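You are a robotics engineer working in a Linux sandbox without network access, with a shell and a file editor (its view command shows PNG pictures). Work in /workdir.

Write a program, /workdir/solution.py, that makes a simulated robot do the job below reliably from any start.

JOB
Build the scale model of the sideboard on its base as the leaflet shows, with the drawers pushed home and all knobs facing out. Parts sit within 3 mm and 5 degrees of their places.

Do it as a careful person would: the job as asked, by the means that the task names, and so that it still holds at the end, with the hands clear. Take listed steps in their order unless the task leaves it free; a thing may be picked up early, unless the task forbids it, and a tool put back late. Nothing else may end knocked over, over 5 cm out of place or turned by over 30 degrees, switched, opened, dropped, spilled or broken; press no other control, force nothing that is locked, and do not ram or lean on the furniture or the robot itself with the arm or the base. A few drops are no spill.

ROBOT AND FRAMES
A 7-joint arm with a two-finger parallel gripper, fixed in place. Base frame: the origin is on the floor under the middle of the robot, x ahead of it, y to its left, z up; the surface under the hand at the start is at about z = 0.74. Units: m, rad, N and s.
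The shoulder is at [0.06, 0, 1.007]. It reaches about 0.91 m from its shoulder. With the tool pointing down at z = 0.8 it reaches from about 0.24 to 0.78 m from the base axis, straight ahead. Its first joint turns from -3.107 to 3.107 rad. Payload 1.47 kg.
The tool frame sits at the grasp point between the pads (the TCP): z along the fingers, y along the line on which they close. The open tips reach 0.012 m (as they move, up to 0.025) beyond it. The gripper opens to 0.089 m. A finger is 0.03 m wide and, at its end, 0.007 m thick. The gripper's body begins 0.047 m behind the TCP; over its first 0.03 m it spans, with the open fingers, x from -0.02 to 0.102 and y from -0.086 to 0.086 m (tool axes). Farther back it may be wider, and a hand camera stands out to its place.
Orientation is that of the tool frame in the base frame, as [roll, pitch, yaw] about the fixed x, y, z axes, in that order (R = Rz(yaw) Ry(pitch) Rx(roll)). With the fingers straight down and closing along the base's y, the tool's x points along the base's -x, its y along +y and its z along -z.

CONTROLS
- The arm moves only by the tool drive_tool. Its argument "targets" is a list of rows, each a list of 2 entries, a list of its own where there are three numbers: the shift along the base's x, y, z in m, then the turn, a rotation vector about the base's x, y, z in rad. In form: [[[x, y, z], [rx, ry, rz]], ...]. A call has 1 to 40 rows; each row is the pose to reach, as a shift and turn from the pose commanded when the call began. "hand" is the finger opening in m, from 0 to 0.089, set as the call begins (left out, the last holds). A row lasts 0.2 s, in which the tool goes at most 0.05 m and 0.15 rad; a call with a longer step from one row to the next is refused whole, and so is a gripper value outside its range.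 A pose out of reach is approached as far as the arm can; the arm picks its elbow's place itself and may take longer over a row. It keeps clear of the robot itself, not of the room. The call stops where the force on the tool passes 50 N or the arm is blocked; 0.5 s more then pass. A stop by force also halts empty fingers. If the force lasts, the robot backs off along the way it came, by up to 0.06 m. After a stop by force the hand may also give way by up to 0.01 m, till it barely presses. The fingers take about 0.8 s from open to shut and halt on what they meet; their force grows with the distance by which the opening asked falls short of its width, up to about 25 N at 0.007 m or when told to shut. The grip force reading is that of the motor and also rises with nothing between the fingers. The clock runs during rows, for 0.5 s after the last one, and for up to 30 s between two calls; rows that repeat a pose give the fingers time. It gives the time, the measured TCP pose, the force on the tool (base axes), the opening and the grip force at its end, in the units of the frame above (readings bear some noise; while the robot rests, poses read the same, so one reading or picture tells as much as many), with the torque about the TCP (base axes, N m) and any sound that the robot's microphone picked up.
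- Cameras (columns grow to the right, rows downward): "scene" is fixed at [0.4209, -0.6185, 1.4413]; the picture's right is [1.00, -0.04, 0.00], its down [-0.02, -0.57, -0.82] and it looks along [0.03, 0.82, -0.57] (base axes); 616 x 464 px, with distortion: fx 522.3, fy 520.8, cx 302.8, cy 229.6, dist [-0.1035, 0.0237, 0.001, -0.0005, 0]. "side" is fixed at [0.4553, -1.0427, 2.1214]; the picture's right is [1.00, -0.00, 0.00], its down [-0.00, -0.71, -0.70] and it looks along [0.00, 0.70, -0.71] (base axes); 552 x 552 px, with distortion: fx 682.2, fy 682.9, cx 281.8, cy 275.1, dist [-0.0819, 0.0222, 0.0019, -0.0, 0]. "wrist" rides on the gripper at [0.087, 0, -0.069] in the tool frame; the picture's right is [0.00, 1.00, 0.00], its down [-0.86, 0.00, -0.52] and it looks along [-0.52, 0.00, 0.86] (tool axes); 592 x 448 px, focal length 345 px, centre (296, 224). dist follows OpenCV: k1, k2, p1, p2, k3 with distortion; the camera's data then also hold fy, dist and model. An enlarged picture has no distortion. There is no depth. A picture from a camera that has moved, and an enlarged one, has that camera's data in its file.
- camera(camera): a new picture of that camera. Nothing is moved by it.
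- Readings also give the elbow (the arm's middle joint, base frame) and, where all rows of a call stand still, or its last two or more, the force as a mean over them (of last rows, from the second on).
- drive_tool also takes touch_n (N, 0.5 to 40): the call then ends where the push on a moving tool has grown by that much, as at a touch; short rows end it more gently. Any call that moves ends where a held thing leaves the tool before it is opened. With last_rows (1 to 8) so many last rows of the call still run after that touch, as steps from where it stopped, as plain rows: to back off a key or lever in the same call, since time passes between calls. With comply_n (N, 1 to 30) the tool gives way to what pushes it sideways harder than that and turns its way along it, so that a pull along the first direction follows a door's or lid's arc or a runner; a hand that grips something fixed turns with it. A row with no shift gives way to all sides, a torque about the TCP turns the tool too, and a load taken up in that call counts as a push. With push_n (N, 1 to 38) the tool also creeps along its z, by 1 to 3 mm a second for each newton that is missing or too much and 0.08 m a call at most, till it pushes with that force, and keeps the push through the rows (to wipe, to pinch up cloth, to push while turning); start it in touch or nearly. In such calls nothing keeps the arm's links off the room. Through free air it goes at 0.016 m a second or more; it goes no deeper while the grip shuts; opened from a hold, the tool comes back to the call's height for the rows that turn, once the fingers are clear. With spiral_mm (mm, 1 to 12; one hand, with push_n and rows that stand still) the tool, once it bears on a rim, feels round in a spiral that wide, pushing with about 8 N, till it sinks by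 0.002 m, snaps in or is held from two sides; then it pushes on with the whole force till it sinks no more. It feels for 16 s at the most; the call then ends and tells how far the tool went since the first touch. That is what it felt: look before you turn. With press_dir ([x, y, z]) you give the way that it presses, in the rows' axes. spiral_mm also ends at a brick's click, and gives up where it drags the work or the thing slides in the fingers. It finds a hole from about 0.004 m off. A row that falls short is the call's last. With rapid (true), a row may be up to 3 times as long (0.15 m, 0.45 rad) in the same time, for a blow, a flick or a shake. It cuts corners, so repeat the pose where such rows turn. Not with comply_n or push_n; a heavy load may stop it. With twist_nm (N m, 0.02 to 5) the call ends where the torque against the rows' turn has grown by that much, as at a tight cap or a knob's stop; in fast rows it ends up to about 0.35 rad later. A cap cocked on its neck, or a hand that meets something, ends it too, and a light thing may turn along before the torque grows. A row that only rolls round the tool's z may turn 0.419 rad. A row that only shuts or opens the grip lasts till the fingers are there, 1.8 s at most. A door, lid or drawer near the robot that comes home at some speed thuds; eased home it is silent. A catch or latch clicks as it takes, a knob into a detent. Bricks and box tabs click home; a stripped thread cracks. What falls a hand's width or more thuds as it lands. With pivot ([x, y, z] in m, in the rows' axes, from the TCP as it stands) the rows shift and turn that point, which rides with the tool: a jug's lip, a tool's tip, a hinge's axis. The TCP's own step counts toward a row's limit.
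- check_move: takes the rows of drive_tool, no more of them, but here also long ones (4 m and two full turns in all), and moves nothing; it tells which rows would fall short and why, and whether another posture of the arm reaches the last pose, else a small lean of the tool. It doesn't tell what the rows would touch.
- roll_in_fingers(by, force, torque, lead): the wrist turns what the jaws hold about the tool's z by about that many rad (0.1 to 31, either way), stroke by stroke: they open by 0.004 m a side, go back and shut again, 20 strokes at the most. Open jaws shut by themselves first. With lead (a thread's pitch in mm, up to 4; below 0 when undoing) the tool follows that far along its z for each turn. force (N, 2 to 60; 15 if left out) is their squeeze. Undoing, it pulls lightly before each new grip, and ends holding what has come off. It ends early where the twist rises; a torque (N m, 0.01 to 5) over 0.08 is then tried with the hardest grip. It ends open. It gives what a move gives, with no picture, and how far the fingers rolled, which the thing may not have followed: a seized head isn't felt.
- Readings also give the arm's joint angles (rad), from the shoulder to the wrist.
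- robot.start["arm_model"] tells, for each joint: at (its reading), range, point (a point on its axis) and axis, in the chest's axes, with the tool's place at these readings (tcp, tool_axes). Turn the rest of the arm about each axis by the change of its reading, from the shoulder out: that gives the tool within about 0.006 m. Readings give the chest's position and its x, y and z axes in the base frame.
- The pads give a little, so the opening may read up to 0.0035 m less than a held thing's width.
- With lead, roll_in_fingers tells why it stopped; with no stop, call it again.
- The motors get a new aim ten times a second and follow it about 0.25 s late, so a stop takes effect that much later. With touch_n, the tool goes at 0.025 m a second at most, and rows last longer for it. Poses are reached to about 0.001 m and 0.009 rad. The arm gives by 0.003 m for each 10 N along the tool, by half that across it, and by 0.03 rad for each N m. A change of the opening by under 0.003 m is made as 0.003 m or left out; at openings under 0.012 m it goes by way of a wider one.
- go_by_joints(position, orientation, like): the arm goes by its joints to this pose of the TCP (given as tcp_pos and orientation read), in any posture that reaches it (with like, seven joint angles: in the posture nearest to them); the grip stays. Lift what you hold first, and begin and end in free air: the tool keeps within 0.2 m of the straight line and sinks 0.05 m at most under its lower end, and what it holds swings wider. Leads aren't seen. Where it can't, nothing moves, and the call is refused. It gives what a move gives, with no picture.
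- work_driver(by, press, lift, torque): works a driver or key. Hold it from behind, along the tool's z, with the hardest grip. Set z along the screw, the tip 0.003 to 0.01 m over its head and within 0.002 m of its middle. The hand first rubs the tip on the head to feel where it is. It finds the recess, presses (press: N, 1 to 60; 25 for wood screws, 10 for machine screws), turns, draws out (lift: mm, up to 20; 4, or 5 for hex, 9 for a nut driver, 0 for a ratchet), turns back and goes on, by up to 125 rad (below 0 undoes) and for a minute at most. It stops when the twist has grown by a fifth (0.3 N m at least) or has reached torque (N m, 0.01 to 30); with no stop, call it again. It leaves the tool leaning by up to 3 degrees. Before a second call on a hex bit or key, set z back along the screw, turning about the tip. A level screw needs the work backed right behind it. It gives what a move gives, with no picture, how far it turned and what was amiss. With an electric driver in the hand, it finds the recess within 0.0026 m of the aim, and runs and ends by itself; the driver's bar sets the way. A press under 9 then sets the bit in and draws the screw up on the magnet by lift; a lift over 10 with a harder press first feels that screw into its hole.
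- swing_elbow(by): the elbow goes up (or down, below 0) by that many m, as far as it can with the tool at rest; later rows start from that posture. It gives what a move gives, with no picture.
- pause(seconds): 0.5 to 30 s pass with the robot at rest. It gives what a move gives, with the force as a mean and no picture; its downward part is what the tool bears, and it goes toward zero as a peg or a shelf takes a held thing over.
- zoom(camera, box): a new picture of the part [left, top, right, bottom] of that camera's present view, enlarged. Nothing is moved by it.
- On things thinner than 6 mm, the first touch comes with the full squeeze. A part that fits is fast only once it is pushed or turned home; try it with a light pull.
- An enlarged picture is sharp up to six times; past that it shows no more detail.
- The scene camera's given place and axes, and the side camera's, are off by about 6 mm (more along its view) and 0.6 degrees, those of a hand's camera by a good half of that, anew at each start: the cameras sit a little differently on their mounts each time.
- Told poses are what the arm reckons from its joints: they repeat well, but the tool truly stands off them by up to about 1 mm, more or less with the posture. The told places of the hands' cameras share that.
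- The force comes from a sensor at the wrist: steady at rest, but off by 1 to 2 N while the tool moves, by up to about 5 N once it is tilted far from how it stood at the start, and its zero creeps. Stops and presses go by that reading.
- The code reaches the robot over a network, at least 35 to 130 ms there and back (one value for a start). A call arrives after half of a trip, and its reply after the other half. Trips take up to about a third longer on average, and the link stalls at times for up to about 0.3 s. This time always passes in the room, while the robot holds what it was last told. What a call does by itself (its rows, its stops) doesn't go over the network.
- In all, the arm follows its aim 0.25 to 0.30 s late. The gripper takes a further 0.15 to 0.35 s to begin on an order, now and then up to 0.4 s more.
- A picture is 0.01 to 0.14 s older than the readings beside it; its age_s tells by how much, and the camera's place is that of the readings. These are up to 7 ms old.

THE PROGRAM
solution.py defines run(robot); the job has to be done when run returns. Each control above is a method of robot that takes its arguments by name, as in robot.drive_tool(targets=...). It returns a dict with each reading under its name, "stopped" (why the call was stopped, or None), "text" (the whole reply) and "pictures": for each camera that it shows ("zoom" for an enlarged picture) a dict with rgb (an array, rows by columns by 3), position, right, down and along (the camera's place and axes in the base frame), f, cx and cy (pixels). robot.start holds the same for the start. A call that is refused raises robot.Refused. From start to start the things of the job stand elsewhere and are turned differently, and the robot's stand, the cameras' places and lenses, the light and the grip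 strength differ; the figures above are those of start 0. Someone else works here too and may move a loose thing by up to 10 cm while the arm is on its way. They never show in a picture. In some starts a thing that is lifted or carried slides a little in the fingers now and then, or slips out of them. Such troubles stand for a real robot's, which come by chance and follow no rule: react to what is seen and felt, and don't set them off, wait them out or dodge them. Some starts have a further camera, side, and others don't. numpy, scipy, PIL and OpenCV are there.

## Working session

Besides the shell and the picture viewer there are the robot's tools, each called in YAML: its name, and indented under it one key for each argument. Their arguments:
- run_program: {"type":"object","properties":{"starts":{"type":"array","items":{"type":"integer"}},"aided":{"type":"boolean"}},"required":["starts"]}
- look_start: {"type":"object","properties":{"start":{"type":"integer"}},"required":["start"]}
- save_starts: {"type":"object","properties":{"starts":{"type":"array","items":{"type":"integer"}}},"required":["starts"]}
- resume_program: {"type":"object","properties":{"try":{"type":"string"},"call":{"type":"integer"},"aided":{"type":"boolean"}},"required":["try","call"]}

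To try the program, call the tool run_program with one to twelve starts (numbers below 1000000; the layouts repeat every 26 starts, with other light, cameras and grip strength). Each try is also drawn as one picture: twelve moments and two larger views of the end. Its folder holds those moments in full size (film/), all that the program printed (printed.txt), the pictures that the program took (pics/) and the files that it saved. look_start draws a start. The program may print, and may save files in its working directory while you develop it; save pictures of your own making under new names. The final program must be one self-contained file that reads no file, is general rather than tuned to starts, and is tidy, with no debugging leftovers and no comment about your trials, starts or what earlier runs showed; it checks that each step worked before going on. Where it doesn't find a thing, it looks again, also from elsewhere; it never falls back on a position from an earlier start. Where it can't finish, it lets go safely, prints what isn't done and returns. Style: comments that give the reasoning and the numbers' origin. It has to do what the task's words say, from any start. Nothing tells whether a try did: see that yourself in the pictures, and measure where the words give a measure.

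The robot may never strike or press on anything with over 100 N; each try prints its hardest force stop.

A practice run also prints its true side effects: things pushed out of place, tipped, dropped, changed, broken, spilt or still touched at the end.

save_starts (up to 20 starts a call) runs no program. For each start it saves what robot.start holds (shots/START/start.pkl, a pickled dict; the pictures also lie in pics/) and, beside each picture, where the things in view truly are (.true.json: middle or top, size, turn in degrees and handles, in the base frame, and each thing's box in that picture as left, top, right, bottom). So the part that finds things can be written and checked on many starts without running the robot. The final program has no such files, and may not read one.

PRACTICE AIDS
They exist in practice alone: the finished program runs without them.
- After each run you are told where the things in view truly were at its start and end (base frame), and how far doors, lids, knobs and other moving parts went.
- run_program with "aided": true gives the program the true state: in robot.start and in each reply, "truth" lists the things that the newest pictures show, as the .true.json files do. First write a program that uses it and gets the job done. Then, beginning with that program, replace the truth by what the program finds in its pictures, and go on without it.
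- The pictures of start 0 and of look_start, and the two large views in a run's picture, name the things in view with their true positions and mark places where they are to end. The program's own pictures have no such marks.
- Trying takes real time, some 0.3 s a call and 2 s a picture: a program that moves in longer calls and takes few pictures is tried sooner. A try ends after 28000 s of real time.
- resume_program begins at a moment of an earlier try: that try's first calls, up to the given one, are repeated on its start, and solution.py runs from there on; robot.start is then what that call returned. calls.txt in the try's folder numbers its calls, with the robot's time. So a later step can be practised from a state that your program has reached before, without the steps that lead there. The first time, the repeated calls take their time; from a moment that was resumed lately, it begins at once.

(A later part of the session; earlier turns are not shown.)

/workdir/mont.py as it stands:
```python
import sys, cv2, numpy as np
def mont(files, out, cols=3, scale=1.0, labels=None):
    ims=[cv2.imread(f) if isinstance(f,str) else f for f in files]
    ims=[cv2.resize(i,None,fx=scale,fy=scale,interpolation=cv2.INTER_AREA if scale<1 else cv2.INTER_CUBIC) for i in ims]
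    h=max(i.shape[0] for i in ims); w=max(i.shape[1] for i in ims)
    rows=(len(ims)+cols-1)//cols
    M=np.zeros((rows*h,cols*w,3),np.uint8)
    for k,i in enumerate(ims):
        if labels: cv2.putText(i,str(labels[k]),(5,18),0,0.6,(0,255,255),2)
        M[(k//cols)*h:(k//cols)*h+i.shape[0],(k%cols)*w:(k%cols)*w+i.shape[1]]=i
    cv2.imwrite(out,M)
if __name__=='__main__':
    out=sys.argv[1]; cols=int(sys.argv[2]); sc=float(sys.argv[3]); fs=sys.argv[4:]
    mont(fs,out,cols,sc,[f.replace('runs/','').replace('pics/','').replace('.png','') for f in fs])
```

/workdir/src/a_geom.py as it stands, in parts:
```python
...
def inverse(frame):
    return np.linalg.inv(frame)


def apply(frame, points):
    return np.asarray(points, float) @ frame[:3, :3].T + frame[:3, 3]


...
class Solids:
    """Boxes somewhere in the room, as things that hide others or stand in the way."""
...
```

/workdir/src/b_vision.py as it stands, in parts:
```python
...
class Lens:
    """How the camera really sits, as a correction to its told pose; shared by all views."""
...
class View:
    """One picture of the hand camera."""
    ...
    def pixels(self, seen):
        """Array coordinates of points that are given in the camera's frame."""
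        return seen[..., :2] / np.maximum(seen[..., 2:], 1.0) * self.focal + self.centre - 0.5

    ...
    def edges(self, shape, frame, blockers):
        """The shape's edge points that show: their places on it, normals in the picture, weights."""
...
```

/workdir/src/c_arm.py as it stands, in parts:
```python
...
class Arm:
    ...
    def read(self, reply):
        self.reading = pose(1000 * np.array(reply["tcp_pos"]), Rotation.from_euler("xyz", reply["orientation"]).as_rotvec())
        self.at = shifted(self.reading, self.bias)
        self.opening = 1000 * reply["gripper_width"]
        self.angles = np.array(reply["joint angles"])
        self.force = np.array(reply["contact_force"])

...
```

run_program:
  starts: [0,1,2,3,4,5,6,7,8,9,10,11]

```text
start 0: the program ran to its end; ended at 19 s after 12 calls; force stops 0; side effects: none; picture: runs/007_start0/film.png
truly, at the start (base frame, m): model end middle [-0.001, 0.512, 0.8], turned -50.0 degrees; model divider middle [-0.03, 0.547, 0.8], turned -50.0 degrees; model divider middle [0.029, 0.476, 0.8], turned -50.0 degrees; model divider middle [0.089, 0.406, 0.8], turned -50.0 degrees; model end middle [0.059, 0.441, 0.8], turned 130.0 degrees; wide model shelf middle [0.105, 0.662, 0.761], turned -65.0 degrees; wide model backboard middle [0.622, 0.127, 0.793], turned -47.0 degrees; narrow model shelf middle [0.151, 0.563, 0.761], turned -65.0 degrees; narrow model backboard middle [0.566, 0.076, 0.793], turned -47.0 degrees; narrow model shelf middle [0.238, 0.603, 0.761], turned -65.0 degrees; narrow model backboard middle [0.594, 0.101, 0.793], turned -47.0 degrees; wide model shelf middle [0.192, 0.702, 0.761], turned -65.0 degrees; wide model backboard middle [0.65, 0.153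, 0.793], turned -47.0 degrees; model drawer middle [0.705, -0.038, 0.76], turned -101.0 degrees; model drawer middle [0.824, 0.173, 0.76], turned 14.0 degrees; model drawer middle [0.609, 0.307, 0.76], turned 51.0 degrees
truly, at the end (base frame, m): model end middle [-0.001, 0.512, 0.8], turned -50.0 degrees; model divider middle [-0.03, 0.547, 0.8], turned -50.0 degrees; model divider middle [0.029, 0.476, 0.8], turned -50.0 degrees; model divider middle [0.089, 0.406, 0.8], turned -50.0 degrees; model end middle [0.059, 0.441, 0.8], turned 130.0 degrees; wide model shelf middle [0.105, 0.662, 0.761], turned -65.0 degrees; wide model backboard middle [0.622, 0.127, 0.793], turned -47.0 degrees; narrow model shelf middle [0.151, 0.563, 0.761], turned -65.0 degrees; narrow model backboard middle [0.566, 0.076, 0.793], turned -47.0 degrees; narrow model shelf middle [0.238, 0.603, 0.761], turned -65.0 degrees; narrow model backboard middle [0.594, 0.101, 0.793], turned -47.0 degrees; wide model shelf middle [0.192, 0.702, 0.761], turned -65.0 degrees; wide model backboard middle [0.65, 0.153, 0.793], turned -47.0 degrees; model drawer middle [0.705, -0.038, 0.76], turned -101.0 degrees; model drawer middle [0.824, 0.173, 0.76], turned 14.0 degrees; model drawer middle [0.609, 0.307, 0.76], turned 51.0 degrees
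[ 0.202 -0.199 -1.098  1.58  -0.26   1.115  0.166] 0.0

start 1: the program ran to its end; ended at 20 s after 12 calls; force stops 0; side effects: none; picture: runs/007_start1/film.png
truly, at the start (base frame, m): model end middle [0.015, 0.581, 0.8], turned -41.0 degrees; model divider middle [-0.02, 0.611, 0.8], turned -41.0 degrees; model divider middle [0.05, 0.55, 0.8], turned -41.0 degrees; model divider middle [0.119, 0.49, 0.8], turned -41.0 degrees; model end middle [0.085, 0.52, 0.8], turned 139.0 degrees; wide model shelf middle [0.156, 0.706, 0.761], turned -39.0 degrees; wide model backboard middle [0.637, 0.251, 0.793], turned -37.0 degrees; narrow model shelf middle [0.241, 0.638, 0.761], turned -39.0 degrees; narrow model backboard middle [0.591, 0.19, 0.793], turned -37.0 degrees; narrow model shelf middle [0.301, 0.713, 0.761], turned -39.0 degrees; narrow model backboard middle [0.614, 0.22, 0.793], turned -37.0 degrees; wide model shelf middle [0.216, 0.781, 0.761], turned -39.0 degrees; wide model backboard middle [0.659, 0.281, 0.793], turned -37.0 degrees; model drawer middle [0.684, 0.084, 0.76], turned 51.0 degrees; model drawer middle [0.74, 0.34, 0.76], turned -37.0 degrees; model drawer middle [0.844, 0.137, 0.76], turned -44.0 degrees
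truly, at the end (base frame, m): model end middle [0.015, 0.581, 0.8], turned -41.0 degrees; model divider middle [-0.02, 0.611, 0.8], turned -41.0 degrees; model divider middle [0.05, 0.55, 0.8], turned -41.0 degrees; model divider middle [0.119, 0.49, 0.8], turned -41.0 degrees; model end middle [0.085, 0.52, 0.8], turned 139.0 degrees; wide model shelf middle [0.156, 0.706, 0.761], turned -39.0 degrees; wide model backboard middle [0.637, 0.251, 0.793], turned -37.0 degrees; narrow model shelf middle [0.241, 0.638, 0.761], turned -39.0 degrees; narrow model backboard middle [0.591, 0.19, 0.793], turned -37.0 degrees; narrow model shelf middle [0.301, 0.713, 0.761], turned -39.0 degrees; narrow model backboard middle [0.614, 0.22, 0.793], turned -37.0 degrees; wide model shelf middle [0.216, 0.781, 0.761], turned -39.0 degrees; wide model backboard middle [0.659, 0.281, 0.793], turned -37.0 degrees; model drawer middle [0.684, 0.084, 0.76], turned 51.0 degrees; model drawer middle [0.74, 0.34, 0.76], turned -37.0 degrees; model drawer middle [0.844, 0.137, 0.76], turned -44.0 degrees
[ 0.178 -0.178 -1.089  1.573 -0.236  1.114  0.15 ] 0.0

start 2: the program ran to its end; ended at 20 s after 12 calls; force stops 0; side effects: none; picture: runs/007_start2/film.png
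truly, at the start (base frame, m): model end middle [0.07, 0.483, 0.8], turned -36.0 degrees; model divider middle [0.034, 0.51, 0.8], turned -36.0 degrees; model divider middle [0.108, 0.456, 0.8], turned -36.0 degrees; model divider middle [0.182, 0.401, 0.8], turned -36.0 degrees; model end middle [0.145, 0.428, 0.8], turned 144.0 degrees; wide model shelf middle [0.21, 0.569, 0.761], turned -36.0 degrees; wide model backboard middle [0.655, 0.113, 0.793], turned -45.0 degrees; narrow model shelf middle [0.298, 0.505, 0.761], turned -36.0 degrees; narrow model backboard middle [0.602, 0.06, 0.793], turned -45.0 degrees; narrow model shelf middle [0.355, 0.582, 0.761], turned -36.0 degrees; narrow model backboard middle [0.628, 0.087, 0.793], turned -45.0 degrees; wide model shelf middle [0.267, 0.647, 0.761], turned -36.0 degrees; wide model backboard middle [0.682, 0.14, 0.793], turned -45.0 degrees; model drawer middle [0.642, -0.103, 0.76], turned 52.0 degrees; model drawer middle [0.763, 0.189, 0.76], turned -164.0 degrees; model drawer middle [0.766, -0.031, 0.76], turned -100.0 degrees
truly, at the end (base frame, m): model end middle [0.07, 0.483, 0.8], turned -36.0 degrees; model divider middle [0.034, 0.51, 0.8], turned -36.0 degrees; model divider middle [0.108, 0.456, 0.8], turned -36.0 degrees; model divider middle [0.182, 0.401, 0.8], turned -36.0 degrees; model end middle [0.145, 0.428, 0.8], turned 144.0 degrees; wide model shelf middle [0.21, 0.569, 0.761], turned -36.0 degrees; wide model backboard middle [0.655, 0.113, 0.793], turned -45.0 degrees; narrow model shelf middle [0.298, 0.505, 0.761], turned -36.0 degrees; narrow model backboard middle [0.602, 0.06, 0.793], turned -45.0 degrees; narrow model shelf middle [0.355, 0.582, 0.761], turned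 -36.0 degrees; narrow model backboard middle [0.628, 0.087, 0.793], turned -45.0 degrees; wide model shelf middle [0.267, 0.647, 0.761], turned -36.0 degrees; wide model backboard middle [0.682, 0.14, 0.793], turned -45.0 degrees; model drawer middle [0.642, -0.103, 0.76], turned 52.0 degrees; model drawer middle [0.763, 0.189, 0.76], turned -164.0 degrees; model drawer middle [0.766, -0.031, 0.76], turned -100.0 degrees
[ 0.103 -0.159 -1.035  1.578 -0.204  1.108  0.12 ] 0.0

start 3: the program ran to its end; ended at 22 s after 12 calls; force stops 0; side effects: none; picture: runs/007_start3/film.png
truly, at the start (base frame, m): model end middle [0.366, 0.269, 0.8], turned -88.0 degrees; model divider middle [0.365, 0.314, 0.8], turned -88.0 degrees; model divider middle [0.367, 0.222, 0.8], turned -88.0 degrees; model divider middle [0.37, 0.13, 0.8], turned -88.0 degrees; model end middle [0.369, 0.176, 0.8], turned 92.0 degrees; wide model shelf middle [0.554, 0.325, 0.761], turned -113.0 degrees; wide model backboard middle [0.448, -0.39, 0.793], turned -90.0 degrees; narrow model shelf middle [0.511, 0.225, 0.761], turned -113.0 degrees; narrow model backboard middle [0.372, -0.39, 0.793], turned -90.0 degrees; narrow model shelf middle [0.6, 0.188, 0.761], turned -113.0 degrees; narrow model backboard middle [0.41, -0.39, 0.793], turned -90.0 degrees; wide model shelf middle [0.642, 0.288, 0.761], turned -113.0 degrees; wide model backboard middle [0.486, -0.391, 0.793], turned -90.0 degrees; model drawer middle [0.59, -0.358, 0.76], turned 113.0 degrees; model drawer middle [0.442, -0.566, 0.76], turned 73.0 degrees; model drawer middle [0.678, -0.521, 0.76], turned 150.0 degrees
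truly, at the end (base frame, m): model end middle [0.366, 0.269, 0.8], turned -88.0 degrees; model divider middle [0.365, 0.314, 0.8], turned -88.0 degrees; model divider middle [0.367, 0.222, 0.8], turned -88.0 degrees; model divider middle [0.37, 0.13, 0.8], turned -88.0 degrees; model end middle [0.369, 0.176, 0.8], turned 92.0 degrees; wide model shelf middle [0.554, 0.325, 0.761], turned -113.0 degrees; wide model backboard middle [0.448, -0.39, 0.793], turned -90.0 degrees; narrow model shelf middle [0.511, 0.225, 0.761], turned -113.0 degrees; narrow model backboard middle [0.372, -0.39, 0.793], turned -90.0 degrees; narrow model shelf middle [0.6, 0.188, 0.761], turned -113.0 degrees; narrow model backboard middle [0.41, -0.39, 0.793], turned -90.0 degrees; wide model shelf middle [0.642, 0.288, 0.761], turned -113.0 degrees; wide model backboard middle [0.486, -0.391, 0.793], turned -90.0 degrees; model drawer middle [0.59, -0.358, 0.76], turned 113.0 degrees; model drawer middle [0.442, -0.566, 0.76], turned 73.0 degrees; model drawer middle [0.678, -0.521, 0.76], turned 150.0 degrees
[ 1.632 -0.079  0.351  1.581  0.04   1.091 -0.028] 0.0

start 4: the program ran to its end; ended at 22 s after 12 calls; force stops 0; side effects: none; picture: runs/007_start4/film.png
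truly, at the start (base frame, m): model end middle [0.127, 0.43, 0.8], turned -40.0 degrees; model divider middle [0.092, 0.459, 0.8], turned -40.0 degrees; model divider middle [0.163, 0.4, 0.8], turned -40.0 degrees; model divider middle [0.233, 0.341, 0.8], turned -40.0 degrees; model end middle [0.198, 0.37, 0.8], turned 140.0 degrees; wide model shelf middle [0.263, 0.561, 0.761], turned -38.0 degrees; wide model backboard middle [0.723, 0.036, 0.793], turned -42.0 degrees; narrow model shelf middle [0.349, 0.494, 0.761], turned -38.0 degrees; narrow model backboard middle [0.672, -0.021, 0.793], turned -42.0 degrees; narrow model shelf middle [0.408, 0.57, 0.761], turned -38.0 degrees; narrow model backboard middle [0.698, 0.007, 0.793], turned -42.0 degrees; wide model shelf middle [0.323, 0.637, 0.761], turned -38.0 degrees; wide model backboard middle [0.748, 0.064, 0.793], turned -42.0 degrees; model drawer middle [0.845, -0.051, 0.76], turned 55.0 degrees; model drawer middle [0.713, -0.213, 0.76], turned -38.0 degrees; model drawer middle [0.755, 0.207, 0.76], turned 167.0 degrees
truly, at the end (base frame, m): model end middle [0.127, 0.43, 0.8], turned -40.0 degrees; model divider middle [0.092, 0.459, 0.8], turned -40.0 degrees; model divider middle [0.163, 0.4, 0.8], turned -40.0 degrees; model divider middle [0.233, 0.341, 0.8], turned -40.0 degrees; model end middle [0.198, 0.37, 0.8], turned 140.0 degrees; wide model shelf middle [0.263, 0.561, 0.761], turned -38.0 degrees; wide model backboard middle [0.723, 0.036, 0.793], turned -42.0 degrees; narrow model shelf middle [0.349, 0.494, 0.761], turned -38.0 degrees; narrow model backboard middle [0.672, -0.021, 0.793], turned -42.0 degrees; narrow model shelf middle [0.408, 0.57, 0.761], turned -38.0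 degrees; narrow model backboard middle [0.698, 0.007, 0.793], turned -42.0 degrees; wide model shelf middle [0.323, 0.637, 0.761], turned -38.0 degrees; wide model backboard middle [0.748, 0.064, 0.793], turned -42.0 degrees; model drawer middle [0.845, -0.051, 0.76], turned 55.0 degrees; model drawer middle [0.713, -0.213, 0.76], turned -38.0 degrees; model drawer middle [0.755, 0.207, 0.76], turned 167.0 degrees
[ 0.375 -0.281 -1.194  1.573 -0.389  1.14   0.241] 0.0

start 5: the program ran to its end; ended at 21 s after 12 calls; force stops 0; side effects: none; picture: runs/007_start5/film.png
truly, at the start (base frame, m): model end middle [0.352, 0.428, 0.8], turned -82.0 degrees; model divider middle [0.346, 0.473, 0.8], turned -82.0 degrees; model divider middle [0.359, 0.382, 0.8], turned -82.0 degrees; model divider middle [0.371, 0.291, 0.8], turned -82.0 degrees; model end middle [0.365, 0.336, 0.8], turned 98.0 degrees; wide model shelf middle [0.48, 0.398, 0.761], turned -93.0 degrees; wide model backboard middle [0.425, -0.283, 0.793], turned -79.0 degrees; narrow model shelf middle [0.475, 0.29, 0.761], turned -93.0 degrees; narrow model backboard middle [0.351, -0.298, 0.793], turned -79.0 degrees; narrow model shelf middle [0.571, 0.285, 0.761], turned -93.0 degrees; narrow model backboard middle [0.388, -0.291, 0.793], turned -79.0 degrees; wide model shelf middle [0.575, 0.394, 0.761], turned -93.0 degrees; wide model backboard middle [0.463, -0.276, 0.793], turned -79.0 degrees; model drawer middle [0.53, -0.424, 0.76], turned -94.0 degrees; model drawer middle [0.694, -0.338, 0.76], turned 175.0 degrees; model drawer middle [0.324, -0.47, 0.76], turned 15.0 degrees
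truly, at the end (base frame, m): model end middle [0.352, 0.428, 0.8], turned -82.0 degrees; model divider middle [0.346, 0.473, 0.8], turned -82.0 degrees; model divider middle [0.359, 0.382, 0.8], turned -82.0 degrees; model divider middle [0.371, 0.291, 0.8], turned -82.0 degrees; model end middle [0.365, 0.336, 0.8], turned 98.0 degrees; wide model shelf middle [0.48, 0.398, 0.761], turned -93.0 degrees; wide model backboard middle [0.425, -0.283, 0.793], turned -79.0 degrees; narrow model shelf middle [0.475, 0.29, 0.761], turned -93.0 degrees; narrow model backboard middle [0.351, -0.298, 0.793], turned -79.0 degrees; narrow model shelf middle [0.571, 0.285, 0.761], turned -93.0 degrees; narrow model backboard middle [0.388, -0.291, 0.793], turned -79.0 degrees; wide model shelf middle [0.575, 0.394, 0.761], turned -93.0 degrees; wide model backboard middle [0.463, -0.276, 0.793], turned -79.0 degrees; model drawer middle [0.53, -0.424, 0.76], turned -94.0 degrees; model drawer middle [0.694, -0.338, 0.76], turned 175.0 degrees; model drawer middle [0.324, -0.47, 0.76], turned 15.0 degrees
[ 0.101 -0.164 -1.03   1.581 -0.204  1.107  0.127] 0.0

start 6: the program ran to its end; ended at 23 s after 12 calls; force stops 0; side effects: none; picture: runs/007_start6/film.png
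truly, at the start (base frame, m): model end middle [0.023, 0.517, 0.8], turned -38.0 degrees; model divider middle [-0.013, 0.545, 0.8], turned -38.0 degrees; model divider middle [0.059, 0.488, 0.8], turned -38.0 degrees; model divider middle [0.131, 0.431, 0.8], turned -38.0 degrees; model end middle [0.096, 0.46, 0.8], turned 142.0 degrees; wide model shelf middle [0.145, 0.632, 0.761], turned -50.0 degrees; wide model backboard middle [0.619, 0.16, 0.793], turned -49.0 degrees; narrow model shelf middle [0.216, 0.548, 0.761], turned -50.0 degrees; narrow model backboard middle [0.562, 0.109, 0.793], turned -49.0 degrees; narrow model shelf middle [0.289, 0.61, 0.761], turned -50.0 degrees; narrow model backboard middle [0.59, 0.134, 0.793], turned -49.0 degrees; wide model shelf middle [0.219, 0.694, 0.761], turned -50.0 degrees; wide model backboard middle [0.647, 0.185, 0.793], turned -49.0 degrees; model drawer middle [0.904, 0.144, 0.76], turned -4.0 degrees; model drawer middle [0.501, -0.045, 0.76], turned 61.0 degrees; model drawer middle [0.601, 0.334, 0.76], turned -132.0 degrees
truly, at the end (base frame, m): model end middle [0.023, 0.517, 0.8], turned -38.0 degrees; model divider middle [-0.013, 0.545, 0.8], turned -38.0 degrees; model divider middle [0.059, 0.488, 0.8], turned -38.0 degrees; model divider middle [0.131, 0.431, 0.8], turned -38.0 degrees; model end middle [0.096, 0.46, 0.8], turned 142.0 degrees; wide model shelf middle [0.145, 0.632, 0.761], turned -50.0 degrees; wide model backboard middle [0.619, 0.16, 0.793], turned -49.0 degrees; narrow model shelf middle [0.216, 0.548, 0.761], turned -50.0 degrees; narrow model backboard middle [0.562, 0.109, 0.793], turned -49.0 degrees; narrow model shelf middle [0.289, 0.61, 0.761], turned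 -50.0 degrees; narrow model backboard middle [0.59, 0.134, 0.793], turned -49.0 degrees; wide model shelf middle [0.219, 0.694, 0.761], turned -50.0 degrees; wide model backboard middle [0.647, 0.185, 0.793], turned -49.0 degrees; model drawer middle [0.904, 0.144, 0.76], turned -4.0 degrees; model drawer middle [0.501, -0.045, 0.76], turned 61.0 degrees; model drawer middle [0.601, 0.334, 0.76], turned -132.0 degrees
[ 1.868 -0.07   0.131  1.576  0.012  1.096 -0.01 ] 0.0

start 7: the program ran to its end; ended at 21 s after 12 calls; force stops 0; side effects: none; picture: runs/007_start7/film.png
truly, at the start (base frame, m): model end middle [0.121, 0.438, 0.8], turned -50.0 degrees; model divider middle [0.092, 0.473, 0.8], turned -50.0 degrees; model divider middle [0.151, 0.402, 0.8], turned -50.0 degrees; model divider middle [0.21, 0.332, 0.8], turned -50.0 degrees; model end middle [0.181, 0.367, 0.8], turned 130.0 degrees; wide model shelf middle [0.268, 0.524, 0.761], turned -22.0 degrees; wide model backboard middle [0.712, 0.015, 0.793], turned -41.0 degrees; narrow model shelf middle [0.369, 0.484, 0.761], turned -22.0 degrees; narrow model backboard middle [0.663, -0.042, 0.793], turned -41.0 degrees; narrow model shelf middle [0.405, 0.572, 0.761], turned -22.0 degrees; narrow model backboard middle [0.687, -0.013, 0.793], turned -41.0 degrees; wide model shelf middle [0.304, 0.613, 0.761], turned -22.0 degrees; wide model backboard middle [0.737, 0.044, 0.793], turned -41.0 degrees; model drawer middle [0.744, -0.22, 0.76], turned -116.0 degrees; model drawer middle [0.824, -0.09, 0.76], turned -50.0 degrees; model drawer middle [0.879, 0.041, 0.76], turned 85.0 degrees
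truly, at the end (base frame, m): model end middle [0.121, 0.438, 0.8], turned -50.0 degrees; model divider middle [0.092, 0.473, 0.8], turned -50.0 degrees; model divider middle [0.151, 0.402, 0.8], turned -50.0 degrees; model divider middle [0.21, 0.332, 0.8], turned -50.0 degrees; model end middle [0.181, 0.367, 0.8], turned 130.0 degrees; wide model shelf middle [0.268, 0.524, 0.761], turned -22.0 degrees; wide model backboard middle [0.712, 0.015, 0.793], turned -41.0 degrees; narrow model shelf middle [0.369, 0.484, 0.761], turned -22.0 degrees; narrow model backboard middle [0.663, -0.042, 0.793], turned -41.0 degrees; narrow model shelf middle [0.405, 0.572, 0.761], turned -22.0 degrees; narrow model backboard middle [0.687, -0.013, 0.793], turned -41.0 degrees; wide model shelf middle [0.304, 0.613, 0.761], turned -22.0 degrees; wide model backboard middle [0.737, 0.044, 0.793], turned -41.0 degrees; model drawer middle [0.744, -0.22, 0.76], turned -116.0 degrees; model drawer middle [0.824, -0.09, 0.76], turned -50.0 degrees; model drawer middle [0.879, 0.041, 0.76], turned 85.0 degrees
[ 0.201 -0.18  -1.11   1.573 -0.234  1.112  0.15 ] 0.0

start 8: the program ran to its end; ended at 22 s after 12 calls; force stops 0; side effects: none; picture: runs/007_start8/film.png
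truly, at the start (base frame, m): model end middle [0.089, 0.427, 0.8], turned -39.0 degrees; model divider middle [0.054, 0.455, 0.8], turned -39.0 degrees; model divider middle [0.126, 0.398, 0.8], turned -39.0 degrees; model divider middle [0.197, 0.34, 0.8], turned -39.0 degrees; model end middle [0.162, 0.369, 0.8], turned 141.0 degrees; wide model shelf middle [0.218, 0.552, 0.761], turned -17.0 degrees; wide model backboard middle [0.711, 0.104, 0.793], turned -50.0 degrees; narrow model shelf middle [0.322, 0.52, 0.761], turned -17.0 degrees; narrow model backboard middle [0.653, 0.055, 0.793], turned -50.0 degrees; narrow model shelf middle [0.349, 0.612, 0.761], turned -17.0 degrees; narrow model backboard middle [0.682, 0.079, 0.793], turned -50.0 degrees; wide model shelf middle [0.245, 0.644, 0.761], turned -17.0 degrees; wide model backboard middle [0.74, 0.129, 0.793], turned -50.0 degrees; model drawer middle [0.838, -0.148, 0.76], turned -49.0 degrees; model drawer middle [0.654, -0.128, 0.76], turned -53.0 degrees; model drawer middle [0.919, 0.13, 0.76], turned -98.0 degrees
truly, at the end (base frame, m): model end middle [0.089, 0.427, 0.8], turned -39.0 degrees; model divider middle [0.054, 0.455, 0.8], turned -39.0 degrees; model divider middle [0.126, 0.398, 0.8], turned -39.0 degrees; model divider middle [0.197, 0.34, 0.8], turned -39.0 degrees; model end middle [0.162, 0.369, 0.8], turned 141.0 degrees; wide model shelf middle [0.218, 0.552, 0.761], turned -17.0 degrees; wide model backboard middle [0.711, 0.104, 0.793], turned -50.0 degrees; narrow model shelf middle [0.322, 0.52, 0.761], turned -17.0 degrees; narrow model backboard middle [0.653, 0.055, 0.793], turned -50.0 degrees; narrow model shelf middle [0.349, 0.612, 0.761], turned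 -17.0 degrees; narrow model backboard middle [0.682, 0.079, 0.793], turned -50.0 degrees; wide model shelf middle [0.245, 0.644, 0.761], turned -17.0 degrees; wide model backboard middle [0.74, 0.129, 0.793], turned -50.0 degrees; model drawer middle [0.838, -0.148, 0.76], turned -49.0 degrees; model drawer middle [0.654, -0.128, 0.76], turned -53.0 degrees; model drawer middle [0.919, 0.13, 0.76], turned -98.0 degrees
[ 0.389 -0.281 -1.208  1.567 -0.389  1.145  0.234] 0.0

start 9: the program ran to its end; ended at 21 s after 12 calls; force stops 0; side effects: none; picture: runs/007_start9/film.png
truly, at the start (base frame, m): model end middle [0.036, 0.49, 0.8], turned -39.0 degrees; model divider middle [0.001, 0.519, 0.8], turned -39.0 degrees; model divider middle [0.072, 0.461, 0.8], turned -39.0 degrees; model divider middle [0.143, 0.402, 0.8], turned -39.0 degrees; model end middle [0.108, 0.431, 0.8], turned 141.0 degrees; wide model shelf middle [0.097, 0.589, 0.761], turned -43.0 degrees; wide model backboard middle [0.608, 0.067, 0.793], turned -71.0 degrees; narrow model shelf middle [0.177, 0.514, 0.761], turned -43.0 degrees; narrow model backboard middle [0.536, 0.043, 0.793], turned -71.0 degrees; narrow model shelf middle [0.243, 0.584, 0.761], turned -43.0 degrees; narrow model backboard middle [0.572, 0.055, 0.793], turned -71.0 degrees; wide model shelf middle [0.163, 0.659, 0.761], turned -43.0 degrees; wide model backboard middle [0.644, 0.079, 0.793], turned -71.0 degrees; model drawer middle [0.706, -0.098, 0.76], turned -48.0 degrees; model drawer middle [0.724, 0.215, 0.76], turned 132.0 degrees; model drawer middle [0.842, 0.064, 0.76], turned -154.0 degrees
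truly, at the end (base frame, m): model end middle [0.036, 0.49, 0.8], turned -39.0 degrees; model divider middle [0.001, 0.519, 0.8], turned -39.0 degrees; model divider middle [0.072, 0.461, 0.8], turned -39.0 degrees; model divider middle [0.143, 0.402, 0.8], turned -39.0 degrees; model end middle [0.108, 0.431, 0.8], turned 141.0 degrees; wide model shelf middle [0.097, 0.589, 0.761], turned -43.0 degrees; wide model backboard middle [0.608, 0.067, 0.793], turned -71.0 degrees; narrow model shelf middle [0.177, 0.514, 0.761], turned -43.0 degrees; narrow model backboard middle [0.536, 0.043, 0.793], turned -71.0 degrees; narrow model shelf middle [0.243, 0.584, 0.761], turned -43.0 degrees; narrow model backboard middle [0.572, 0.055, 0.793], turned -71.0 degrees; wide model shelf middle [0.163, 0.659, 0.761], turned -43.0 degrees; wide model backboard middle [0.644, 0.079, 0.793], turned -71.0 degrees; model drawer middle [0.706, -0.098, 0.76], turned -48.0 degrees; model drawer middle [0.724, 0.215, 0.76], turned 132.0 degrees; model drawer middle [0.842, 0.064, 0.76], turned -154.0 degrees
[ 0.225 -0.199 -1.117  1.573 -0.267  1.121  0.162] 0.0

start 10: the program ran to its end; ended at 14 s after 15 calls; force stops 0; side effects: none; picture: runs/007_start10/film.png
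truly, at the start (base frame, m): model end middle [0.043, 0.585, 0.8], turned -61.0 degrees; model divider middle [0.021, 0.625, 0.8], turned -61.0 degrees; model divider middle [0.065, 0.545, 0.8], turned -61.0 degrees; model divider middle [0.11, 0.464, 0.8], turned -61.0 degrees; model end middle [0.088, 0.504, 0.8], turned 119.0 degrees; wide model shelf middle [0.118, 0.705, 0.761], turned -41.0 degrees; wide model backboard middle [0.613, 0.155, 0.793], turned -56.0 degrees; narrow model shelf middle [0.2, 0.633, 0.761], turned -41.0 degrees; narrow model backboard middle [0.55, 0.112, 0.793], turned -56.0 degrees; narrow model shelf middle [0.263, 0.705, 0.761], turned -41.0 degrees; narrow model backboard middle [0.582, 0.133, 0.793], turned -56.0 degrees; wide model shelf middle [0.181, 0.777, 0.761], turned -41.0 degrees; wide model backboard middle [0.644, 0.176, 0.793], turned -56.0 degrees; model drawer middle [0.698, -0.002, 0.76], turned 132.0 degrees; model drawer middle [0.79, 0.084, 0.76], turned 44.0 degrees; model drawer middle [0.801, 0.342, 0.76], turned -92.0 degrees
truly, at the end (base frame, m): model end middle [0.043, 0.585, 0.8], turned -61.0 degrees; model divider middle [0.021, 0.625, 0.8], turned -61.0 degrees; model divider middle [0.065, 0.545, 0.8], turned -61.0 degrees; model divider middle [0.11, 0.464, 0.8], turned -61.0 degrees; model end middle [0.088, 0.504, 0.8], turned 119.0 degrees; wide model shelf middle [0.118, 0.705, 0.761], turned -41.0 degrees; wide model backboard middle [0.613, 0.155, 0.793], turned -56.0 degrees; narrow model shelf middle [0.2, 0.633, 0.761], turned -41.0 degrees; narrow model backboard middle [0.55, 0.112, 0.793], turned -56.0 degrees; narrow model shelf middle [0.263, 0.705, 0.761], turned -41.0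 degrees; narrow model backboard middle [0.582, 0.133, 0.793], turned -56.0 degrees; wide model shelf middle [0.181, 0.777, 0.761], turned -41.0 degrees; wide model backboard middle [0.644, 0.176, 0.793], turned -56.0 degrees; model drawer middle [0.698, -0.002, 0.76], turned 132.0 degrees; model drawer middle [0.79, 0.084, 0.76], turned 44.0 degrees; model drawer middle [0.801, 0.342, 0.76], turned -92.0 degrees
[ 2.829 -1.306  0.237  2.068 -0.565  2.44  -3.   ] 0.0

start 11: the program ran to its end; ended at 25 s after 13 calls; force stops 0; side effects: none; picture: runs/007_start11/film.png
truly, at the start (base frame, m): model end middle [0.351, 0.313, 0.8], turned -96.0 degrees; model divider middle [0.356, 0.359, 0.8], turned -96.0 degrees; model divider middle [0.346, 0.267, 0.8], turned -96.0 degrees; model divider middle [0.337, 0.176, 0.8], turned -96.0 degrees; model end middle [0.342, 0.221, 0.8], turned 84.0 degrees; wide model shelf middle [0.492, 0.306, 0.761], turned -84.0 degrees; wide model backboard middle [0.446, -0.392, 0.793], turned -100.0 degrees; narrow model shelf middle [0.503, 0.197, 0.761], turned -84.0 degrees; narrow model backboard middle [0.371, -0.379, 0.793], turned -100.0 degrees; narrow model shelf middle [0.599, 0.207, 0.761], turned -84.0 degrees; narrow model backboard middle [0.409, -0.385, 0.793], turned -100.0 degrees; wide model shelf middle [0.588, 0.315, 0.761], turned -84.0 degrees; wide model backboard middle [0.483, -0.399, 0.793], turned -100.0 degrees; model drawer middle [0.586, -0.625, 0.76], turned -90.0 degrees; model drawer middle [0.411, -0.53, 0.76], turned 103.0 degrees; model drawer middle [0.645, -0.507, 0.76], turned -78.0 degrees
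truly, at the end (base frame, m): model end middle [0.351, 0.313, 0.8], turned -96.0 degrees; model divider middle [0.356, 0.359, 0.8], turned -96.0 degrees; model divider middle [0.346, 0.267, 0.8], turned -96.0 degrees; model divider middle [0.337, 0.176, 0.8], turned -96.0 degrees; model end middle [0.342, 0.221, 0.8], turned 84.0 degrees; wide model shelf middle [0.492, 0.306, 0.761], turned -84.0 degrees; wide model backboard middle [0.446, -0.392, 0.793], turned -100.0 degrees; narrow model shelf middle [0.503, 0.197, 0.761], turned -84.0 degrees; narrow model backboard middle [0.371, -0.379, 0.793], turned -100.0 degrees; narrow model shelf middle [0.599, 0.207, 0.761], turned -84.0 degrees; narrow model backboard middle [0.409, -0.385, 0.793], turned -100.0 degrees; wide model shelf middle [0.588, 0.315, 0.761], turned -84.0 degrees; wide model backboard middle [0.483, -0.399, 0.793], turned -100.0 degrees; model drawer middle [0.586, -0.625, 0.76], turned -90.0 degrees; model drawer middle [0.411, -0.53, 0.76], turned 103.0 degrees; model drawer middle [0.645, -0.507, 0.76], turned -78.0 degrees
[ 1.775 -0.075  0.22   1.581  0.024  1.094 -0.014] 0.0
```

```bash
cd /workdir && cat runs/007_start10/calls.txt | cut -c1-250; python3 -c "
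import pickle,numpy as np
for s in range(13):
    d=pickle.load(open(f'shots/{s}/start.pkl','rb'))
    print(s,np.round(d['tcp_pos'],3),np.round(d['orientation'],2),np.round(d['joint angles'],2), list(d['pictures']))
"; ls runs/007_start10 runs/007_start10/pics
```

```text
1 2.9 s drive_tool
2 3.0 s camera
3 3.9 s drive_tool
4 3.9 s camera
5 4.8 s drive_tool
6 4.9 s camera
7 6.0 s drive_tool
8 6.8 s drive_tool
9 6.9 s camera
10 8.0 s drive_tool
11 10.8 s drive_tool
12 11.0 s camera
13 12.2 s drive_tool
14 14.3 s drive_tool
15 14.4 s camera
0 [0.105 0.516 1.023] [3.14 0.   3.14] [ 1.48  0.13  0.    1.72  0.    1.29 -1.66] ['scene', 'wrist', 'side']
1 [0.037 0.419 1.075] [3.14 0.   3.14] [ 1.59 -0.2   0.03  1.94  0.    1.4  -1.52] ['scene', 'wrist', 'side']
2 [0.128 0.336 1.072] [-3.14  0.    3.14] [ 1.38 -0.46 -0.01  2.18 -0.    1.43 -1.76] ['scene', 'wrist', 'side']
3 [ 0.199 -0.335  1.102] [-3.14  0.    3.14] [-1.1  -0.38 -0.06  2.03 -0.02  1.49  1.99] ['scene', 'wrist', 'side']
4 [0.469 0.256 1.025] [ 3.14  0.   -3.14] [ 0.5   0.01  0.06  1.86  0.    1.27 -2.58] ['scene', 'wrist', 'side']
5 [0.395 0.183 1.083] [-3.14  0.   -3.14] [ 1.15 -0.39 -0.52  2.04 -0.19  1.45 -2.46] ['scene', 'wrist', 'side']
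6 [ 0.433 -0.014  1.104] [-3.14  0.    3.14] [-1.49 -0.82  0.9   1.95  0.62  1.74  2.49] ['scene', 'wrist', 'side']
7 [0.368 0.263 1.086] [-3.14 -0.   -3.14] [ 0.74 -0.24 -0.03  1.95 -0.01  1.44 -2.43] ['scene', 'wrist', 'side']
8 [0.457 0.277 1.016] [-3.14  0.    3.14] [ 0.53  0.02  0.08  1.88 -0.    1.24 -2.53] ['scene', 'wrist', 'side']
9 [0.474 0.245 1.095] [ 3.14 -0.   -3.14] [ 0.47  0.02  0.06  1.66 -0.    1.47 -2.61] ['scene', 'wrist', 'side']
10 [ 0.478 -0.002  1.005] [3.14 0.   3.14] [ 1.45 -0.69 -1.15  2.1  -0.63  1.41 -2.62] ['scene', 'wrist', 'side']
11 [0.384 0.077 1.063] [ 3.14  0.   -3.14] [ 1.17 -0.69 -0.67  2.21 -0.41  1.51 -2.49] ['scene', 'wrist', 'side']
12 [0.415 0.336 1.031] [3.14 0.   3.14] [ 0.73  0.03  0.03  1.82 -0.    1.29 -2.38] ['scene', 'wrist', 'side']
runs/007_start10:
calls.txt
film
film.png
pics
printed.txt
solution.py
views.pkl

runs/007_start10/pics:
000_scene.json
000_scene.png
000_side.json
000_side.png
000_wrist.json
000_wrist.png
002_wrist.json
002_wrist.png
004_wrist.json
004_wrist.png
006_wrist.json
006_wrist.png
010_wrist.json
010_wrist.png
013_wrist.json
013_wrist.png
017_wrist.json
017_wrist.png
```

View /workdir/runs/007_start10/film.png

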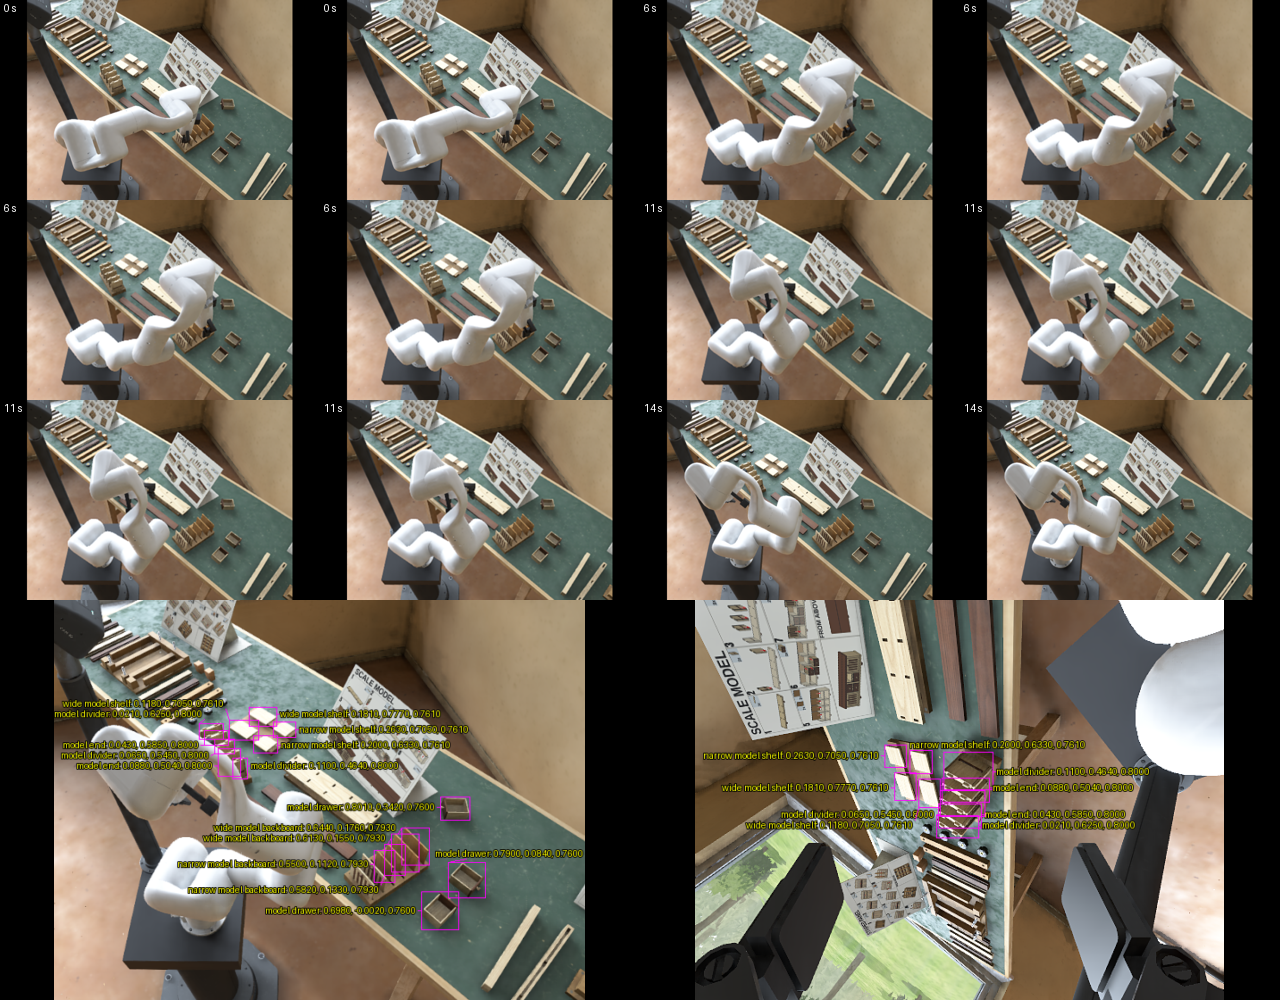

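```bash
cd /workdir && python3 -c "
import pickle,numpy as np
for s in range(13):
    d=pickle.load(open(f'shots/{s}/start.pkl','rb'))
    print(s,[(k,np.round(v['position'],2).tolist()) for k,v in d['pictures'].items() if k!='wrist'])
"; python3 mont.py v/sides.png 4 0.7 $(for s in 0 1 2 3 5 6 10 11; do ls shots/$s/pics/*side.png; done)
```

```text
0 [('scene', [0.42, -0.62, 1.44]), ('side', [0.46, -1.04, 2.12])]
1 [('scene', [0.95, -0.73, 1.59]), ('side', [0.54, -1.22, 1.78])]
2 [('scene', [0.92, -0.69, 1.73]), ('side', [0.58, -1.21, 1.87])]
3 [('scene', [0.2, -0.66, 1.76]), ('side', [0.17, 0.48, 1.71])]
4 [('scene', [-0.27, 0.37, 1.54]), ('side', [0.86, -0.49, 1.55])]
5 [('scene', [-0.05, -0.69, 1.44]), ('side', [-0.03, 0.68, 1.44])]
6 [('scene', [-0.28, 0.61, 1.68]), ('side', [-0.93, 0.95, 1.96])]
7 [('scene', [0.76, -0.78, 1.86]), ('side', [1.05, -1.67, 2.11])]
8 [('scene', [0.82, -0.56, 1.52]), ('side', [1.26, -1.47, 2.26])]
9 [('scene', [-0.49, 0.55, 1.94]), ('side', [-0.27, 0.82, 1.44])]
10 [('scene', [0.33, -0.57, 1.95]), ('side', [-0.22, 0.64, 1.69])]
11 [('scene', [1.11, 0.49, 1.95]), ('side', [-0.32, -0.76, 1.95])]
12 [('scene', [0.66, -0.31, 1.69]), ('side', [-0.16, 0.36, 1.69])]
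```

View /workdir/v/sides.png

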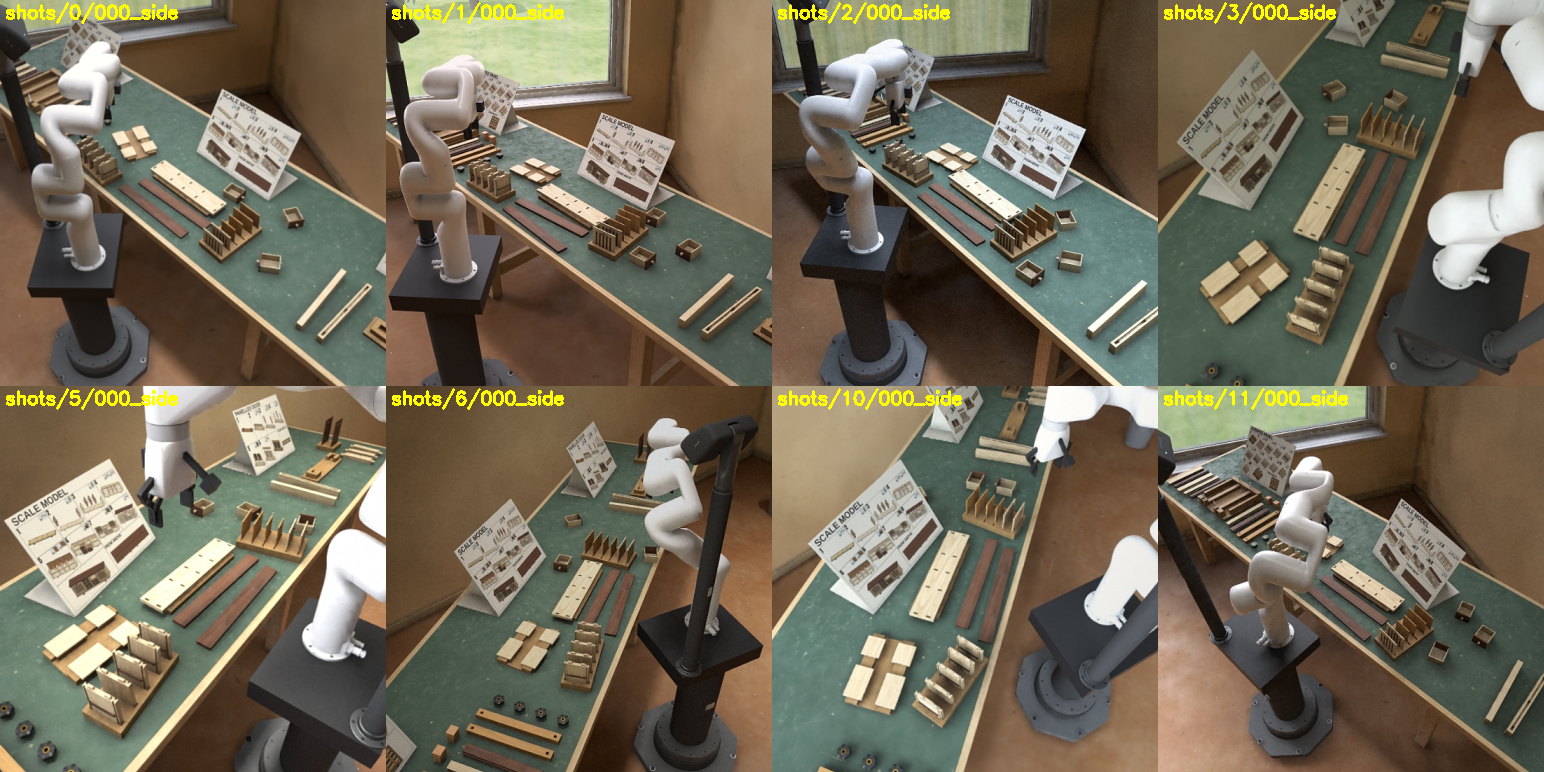

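```bash
cd /workdir && cat > dev/lib.py <<'EOF'
import sys,pickle,json,time,glob,os
sys.path.insert(0,'/workdir')
import numpy as np, cv2
from mont import mont
SRC=['a_geom','b_vision','c_arm']+[os.path.basename(f)[:-3] for f in sorted(glob.glob('/workdir/src/[d-z]_*.py'))]
exec(compile('\n\n'.join(open(f'/workdir/src/{n}.py').read() for n in SRC),'/tmp/all.py','exec'))
open('/tmp/all.py','w').write('\n\n'.join(open(f'/workdir/src/{n}.py').read() for n in SRC))
def mkview(d,lens,opening=89.):
    t=d['told']
    return View(dict(rgb=d['rgb'],f=d['f'],cx=d['c'][0],cy=d['c'][1],right=t[:3,0],down=t[:3,1],along=t[:3,2],position=t[:3,3]/1000),lens,d.get('opening',opening))
def load(run,lens=None):
    lens=lens or Lens()
    return [mkview(d,lens) for d in pickle.load(open(f'/workdir/runs/{run}/views.pkl','rb'))]
def truth(s):
    f=glob.glob(f'/workdir/shots/{s}/pics/*side.true.json')
    out={}
    for g in glob.glob(f'/workdir/shots/{s}/pics/*.true.json'):
        t=json.load(open(g))
        if len(t)>len(out): out=t
    return out
def draw(view,things,scale=2,blockers=None,cols=((255,0,0),(0,255,255),(255,255,0),(255,0,255))):
    img=cv2.resize(np.clip(view.image,0,255).astype(np.uint8),None,fx=scale,fy=scale,interpolation=cv2.INTER_CUBIC)
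    for k,t in enumerate(things):
        pts,n,w=view.edges(t.shape,t.frame,blockers or Solids())
        px=(view.pixels(apply(inverse(view.camera)@t.frame,pts))+0.5)*scale-0.5
        for p in px: cv2.circle(img,(int(round(p[0]*16)),int(round(p[1]*16))),12,cols[k%len(cols)],-1,cv2.LINE_AA,4)
    return img
def ps(F):
    e=Rotation.from_matrix(F[:3,:3]).as_euler('xyz',degrees=True)
    return '(%.1f %.1f %.1f | %.1f %.1f %.1f)'%(*F[:3,3],*e)
EOF
cat mont.py; python3 -c "
from dev.lib import *
print(json.dumps(truth(0))[:900])
V=load('007_start0')+load('007_start3')
mont([v.image.astype(np.uint8) for v in V],'v/a.png',3,0.85,None)
"
```

```text
import sys, cv2, numpy as np
def mont(files, out, cols=3, scale=1.0, labels=None):
    ims=[cv2.imread(f) if isinstance(f,str) else f for f in files]
    ims=[cv2.resize(i,None,fx=scale,fy=scale,interpolation=cv2.INTER_AREA if scale<1 else cv2.INTER_CUBIC) for i in ims]
    h=max(i.shape[0] for i in ims); w=max(i.shape[1] for i in ims)
    rows=(len(ims)+cols-1)//cols
    M=np.zeros((rows*h,cols*w,3),np.uint8)
    for k,i in enumerate(ims):
        if labels: cv2.putText(i,str(labels[k]),(5,18),0,0.6,(0,255,255),2)
        M[(k//cols)*h:(k//cols)*h+i.shape[0],(k%cols)*w:(k%cols)*w+i.shape[1]]=i
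    cv2.imwrite(out,M)
if __name__=='__main__':
    out=sys.argv[1]; cols=int(sys.argv[2]); sc=float(sys.argv[3]); fs=sys.argv[4:]
    mont(fs,out,cols,sc,[f.replace('runs/','').replace('pics/','').replace('.png','') for f in fs])
{"time_s": 0.0, "things": [{"name": "model end", "centre": [-0.001, 0.512, 0.8], "size": [0.014, 0.08, 0.104], "yaw": -50.0, "tilt": 3, "foot_top_z": [0.748, 0.852], "box": [286, 0, 342, 43]}, {"name": "model divider", "centre": [-0.03, 0.547, 0.8], "size": [0.018, 0.08, 0.104], "yaw": -50.0, "tilt": 0, "foot_top_z": [0.748, 0.852]}, {"name": "model divider", "centre": [0.029, 0.476, 0.8], "size": [0.018, 0.08, 0.104], "yaw": -50.0, "tilt": 0, "foot_top_z": [0.748, 0.852], "box": [194, 0, 286, 95]}, {"name": "model divider", "centre": [0.089, 0.406, 0.8], "size": [0.018, 0.08, 0.104], "yaw": -50.0, "tilt": 0, "foot_top_z": [0.748, 0.852], "box": [99, 69, 215, 174]}, {"name": "model end", "centre": [0.059, 0.441, 0.8], "size": [0.014, 0.08, 0.104], "yaw": 130.0, "tilt": 3, "foot_top_z": [0.748, 0.852], "box": [135, 31, 249, 141]}, {"name": "wide model shelf", "centre": [0.105, 0.662, 0.76
```

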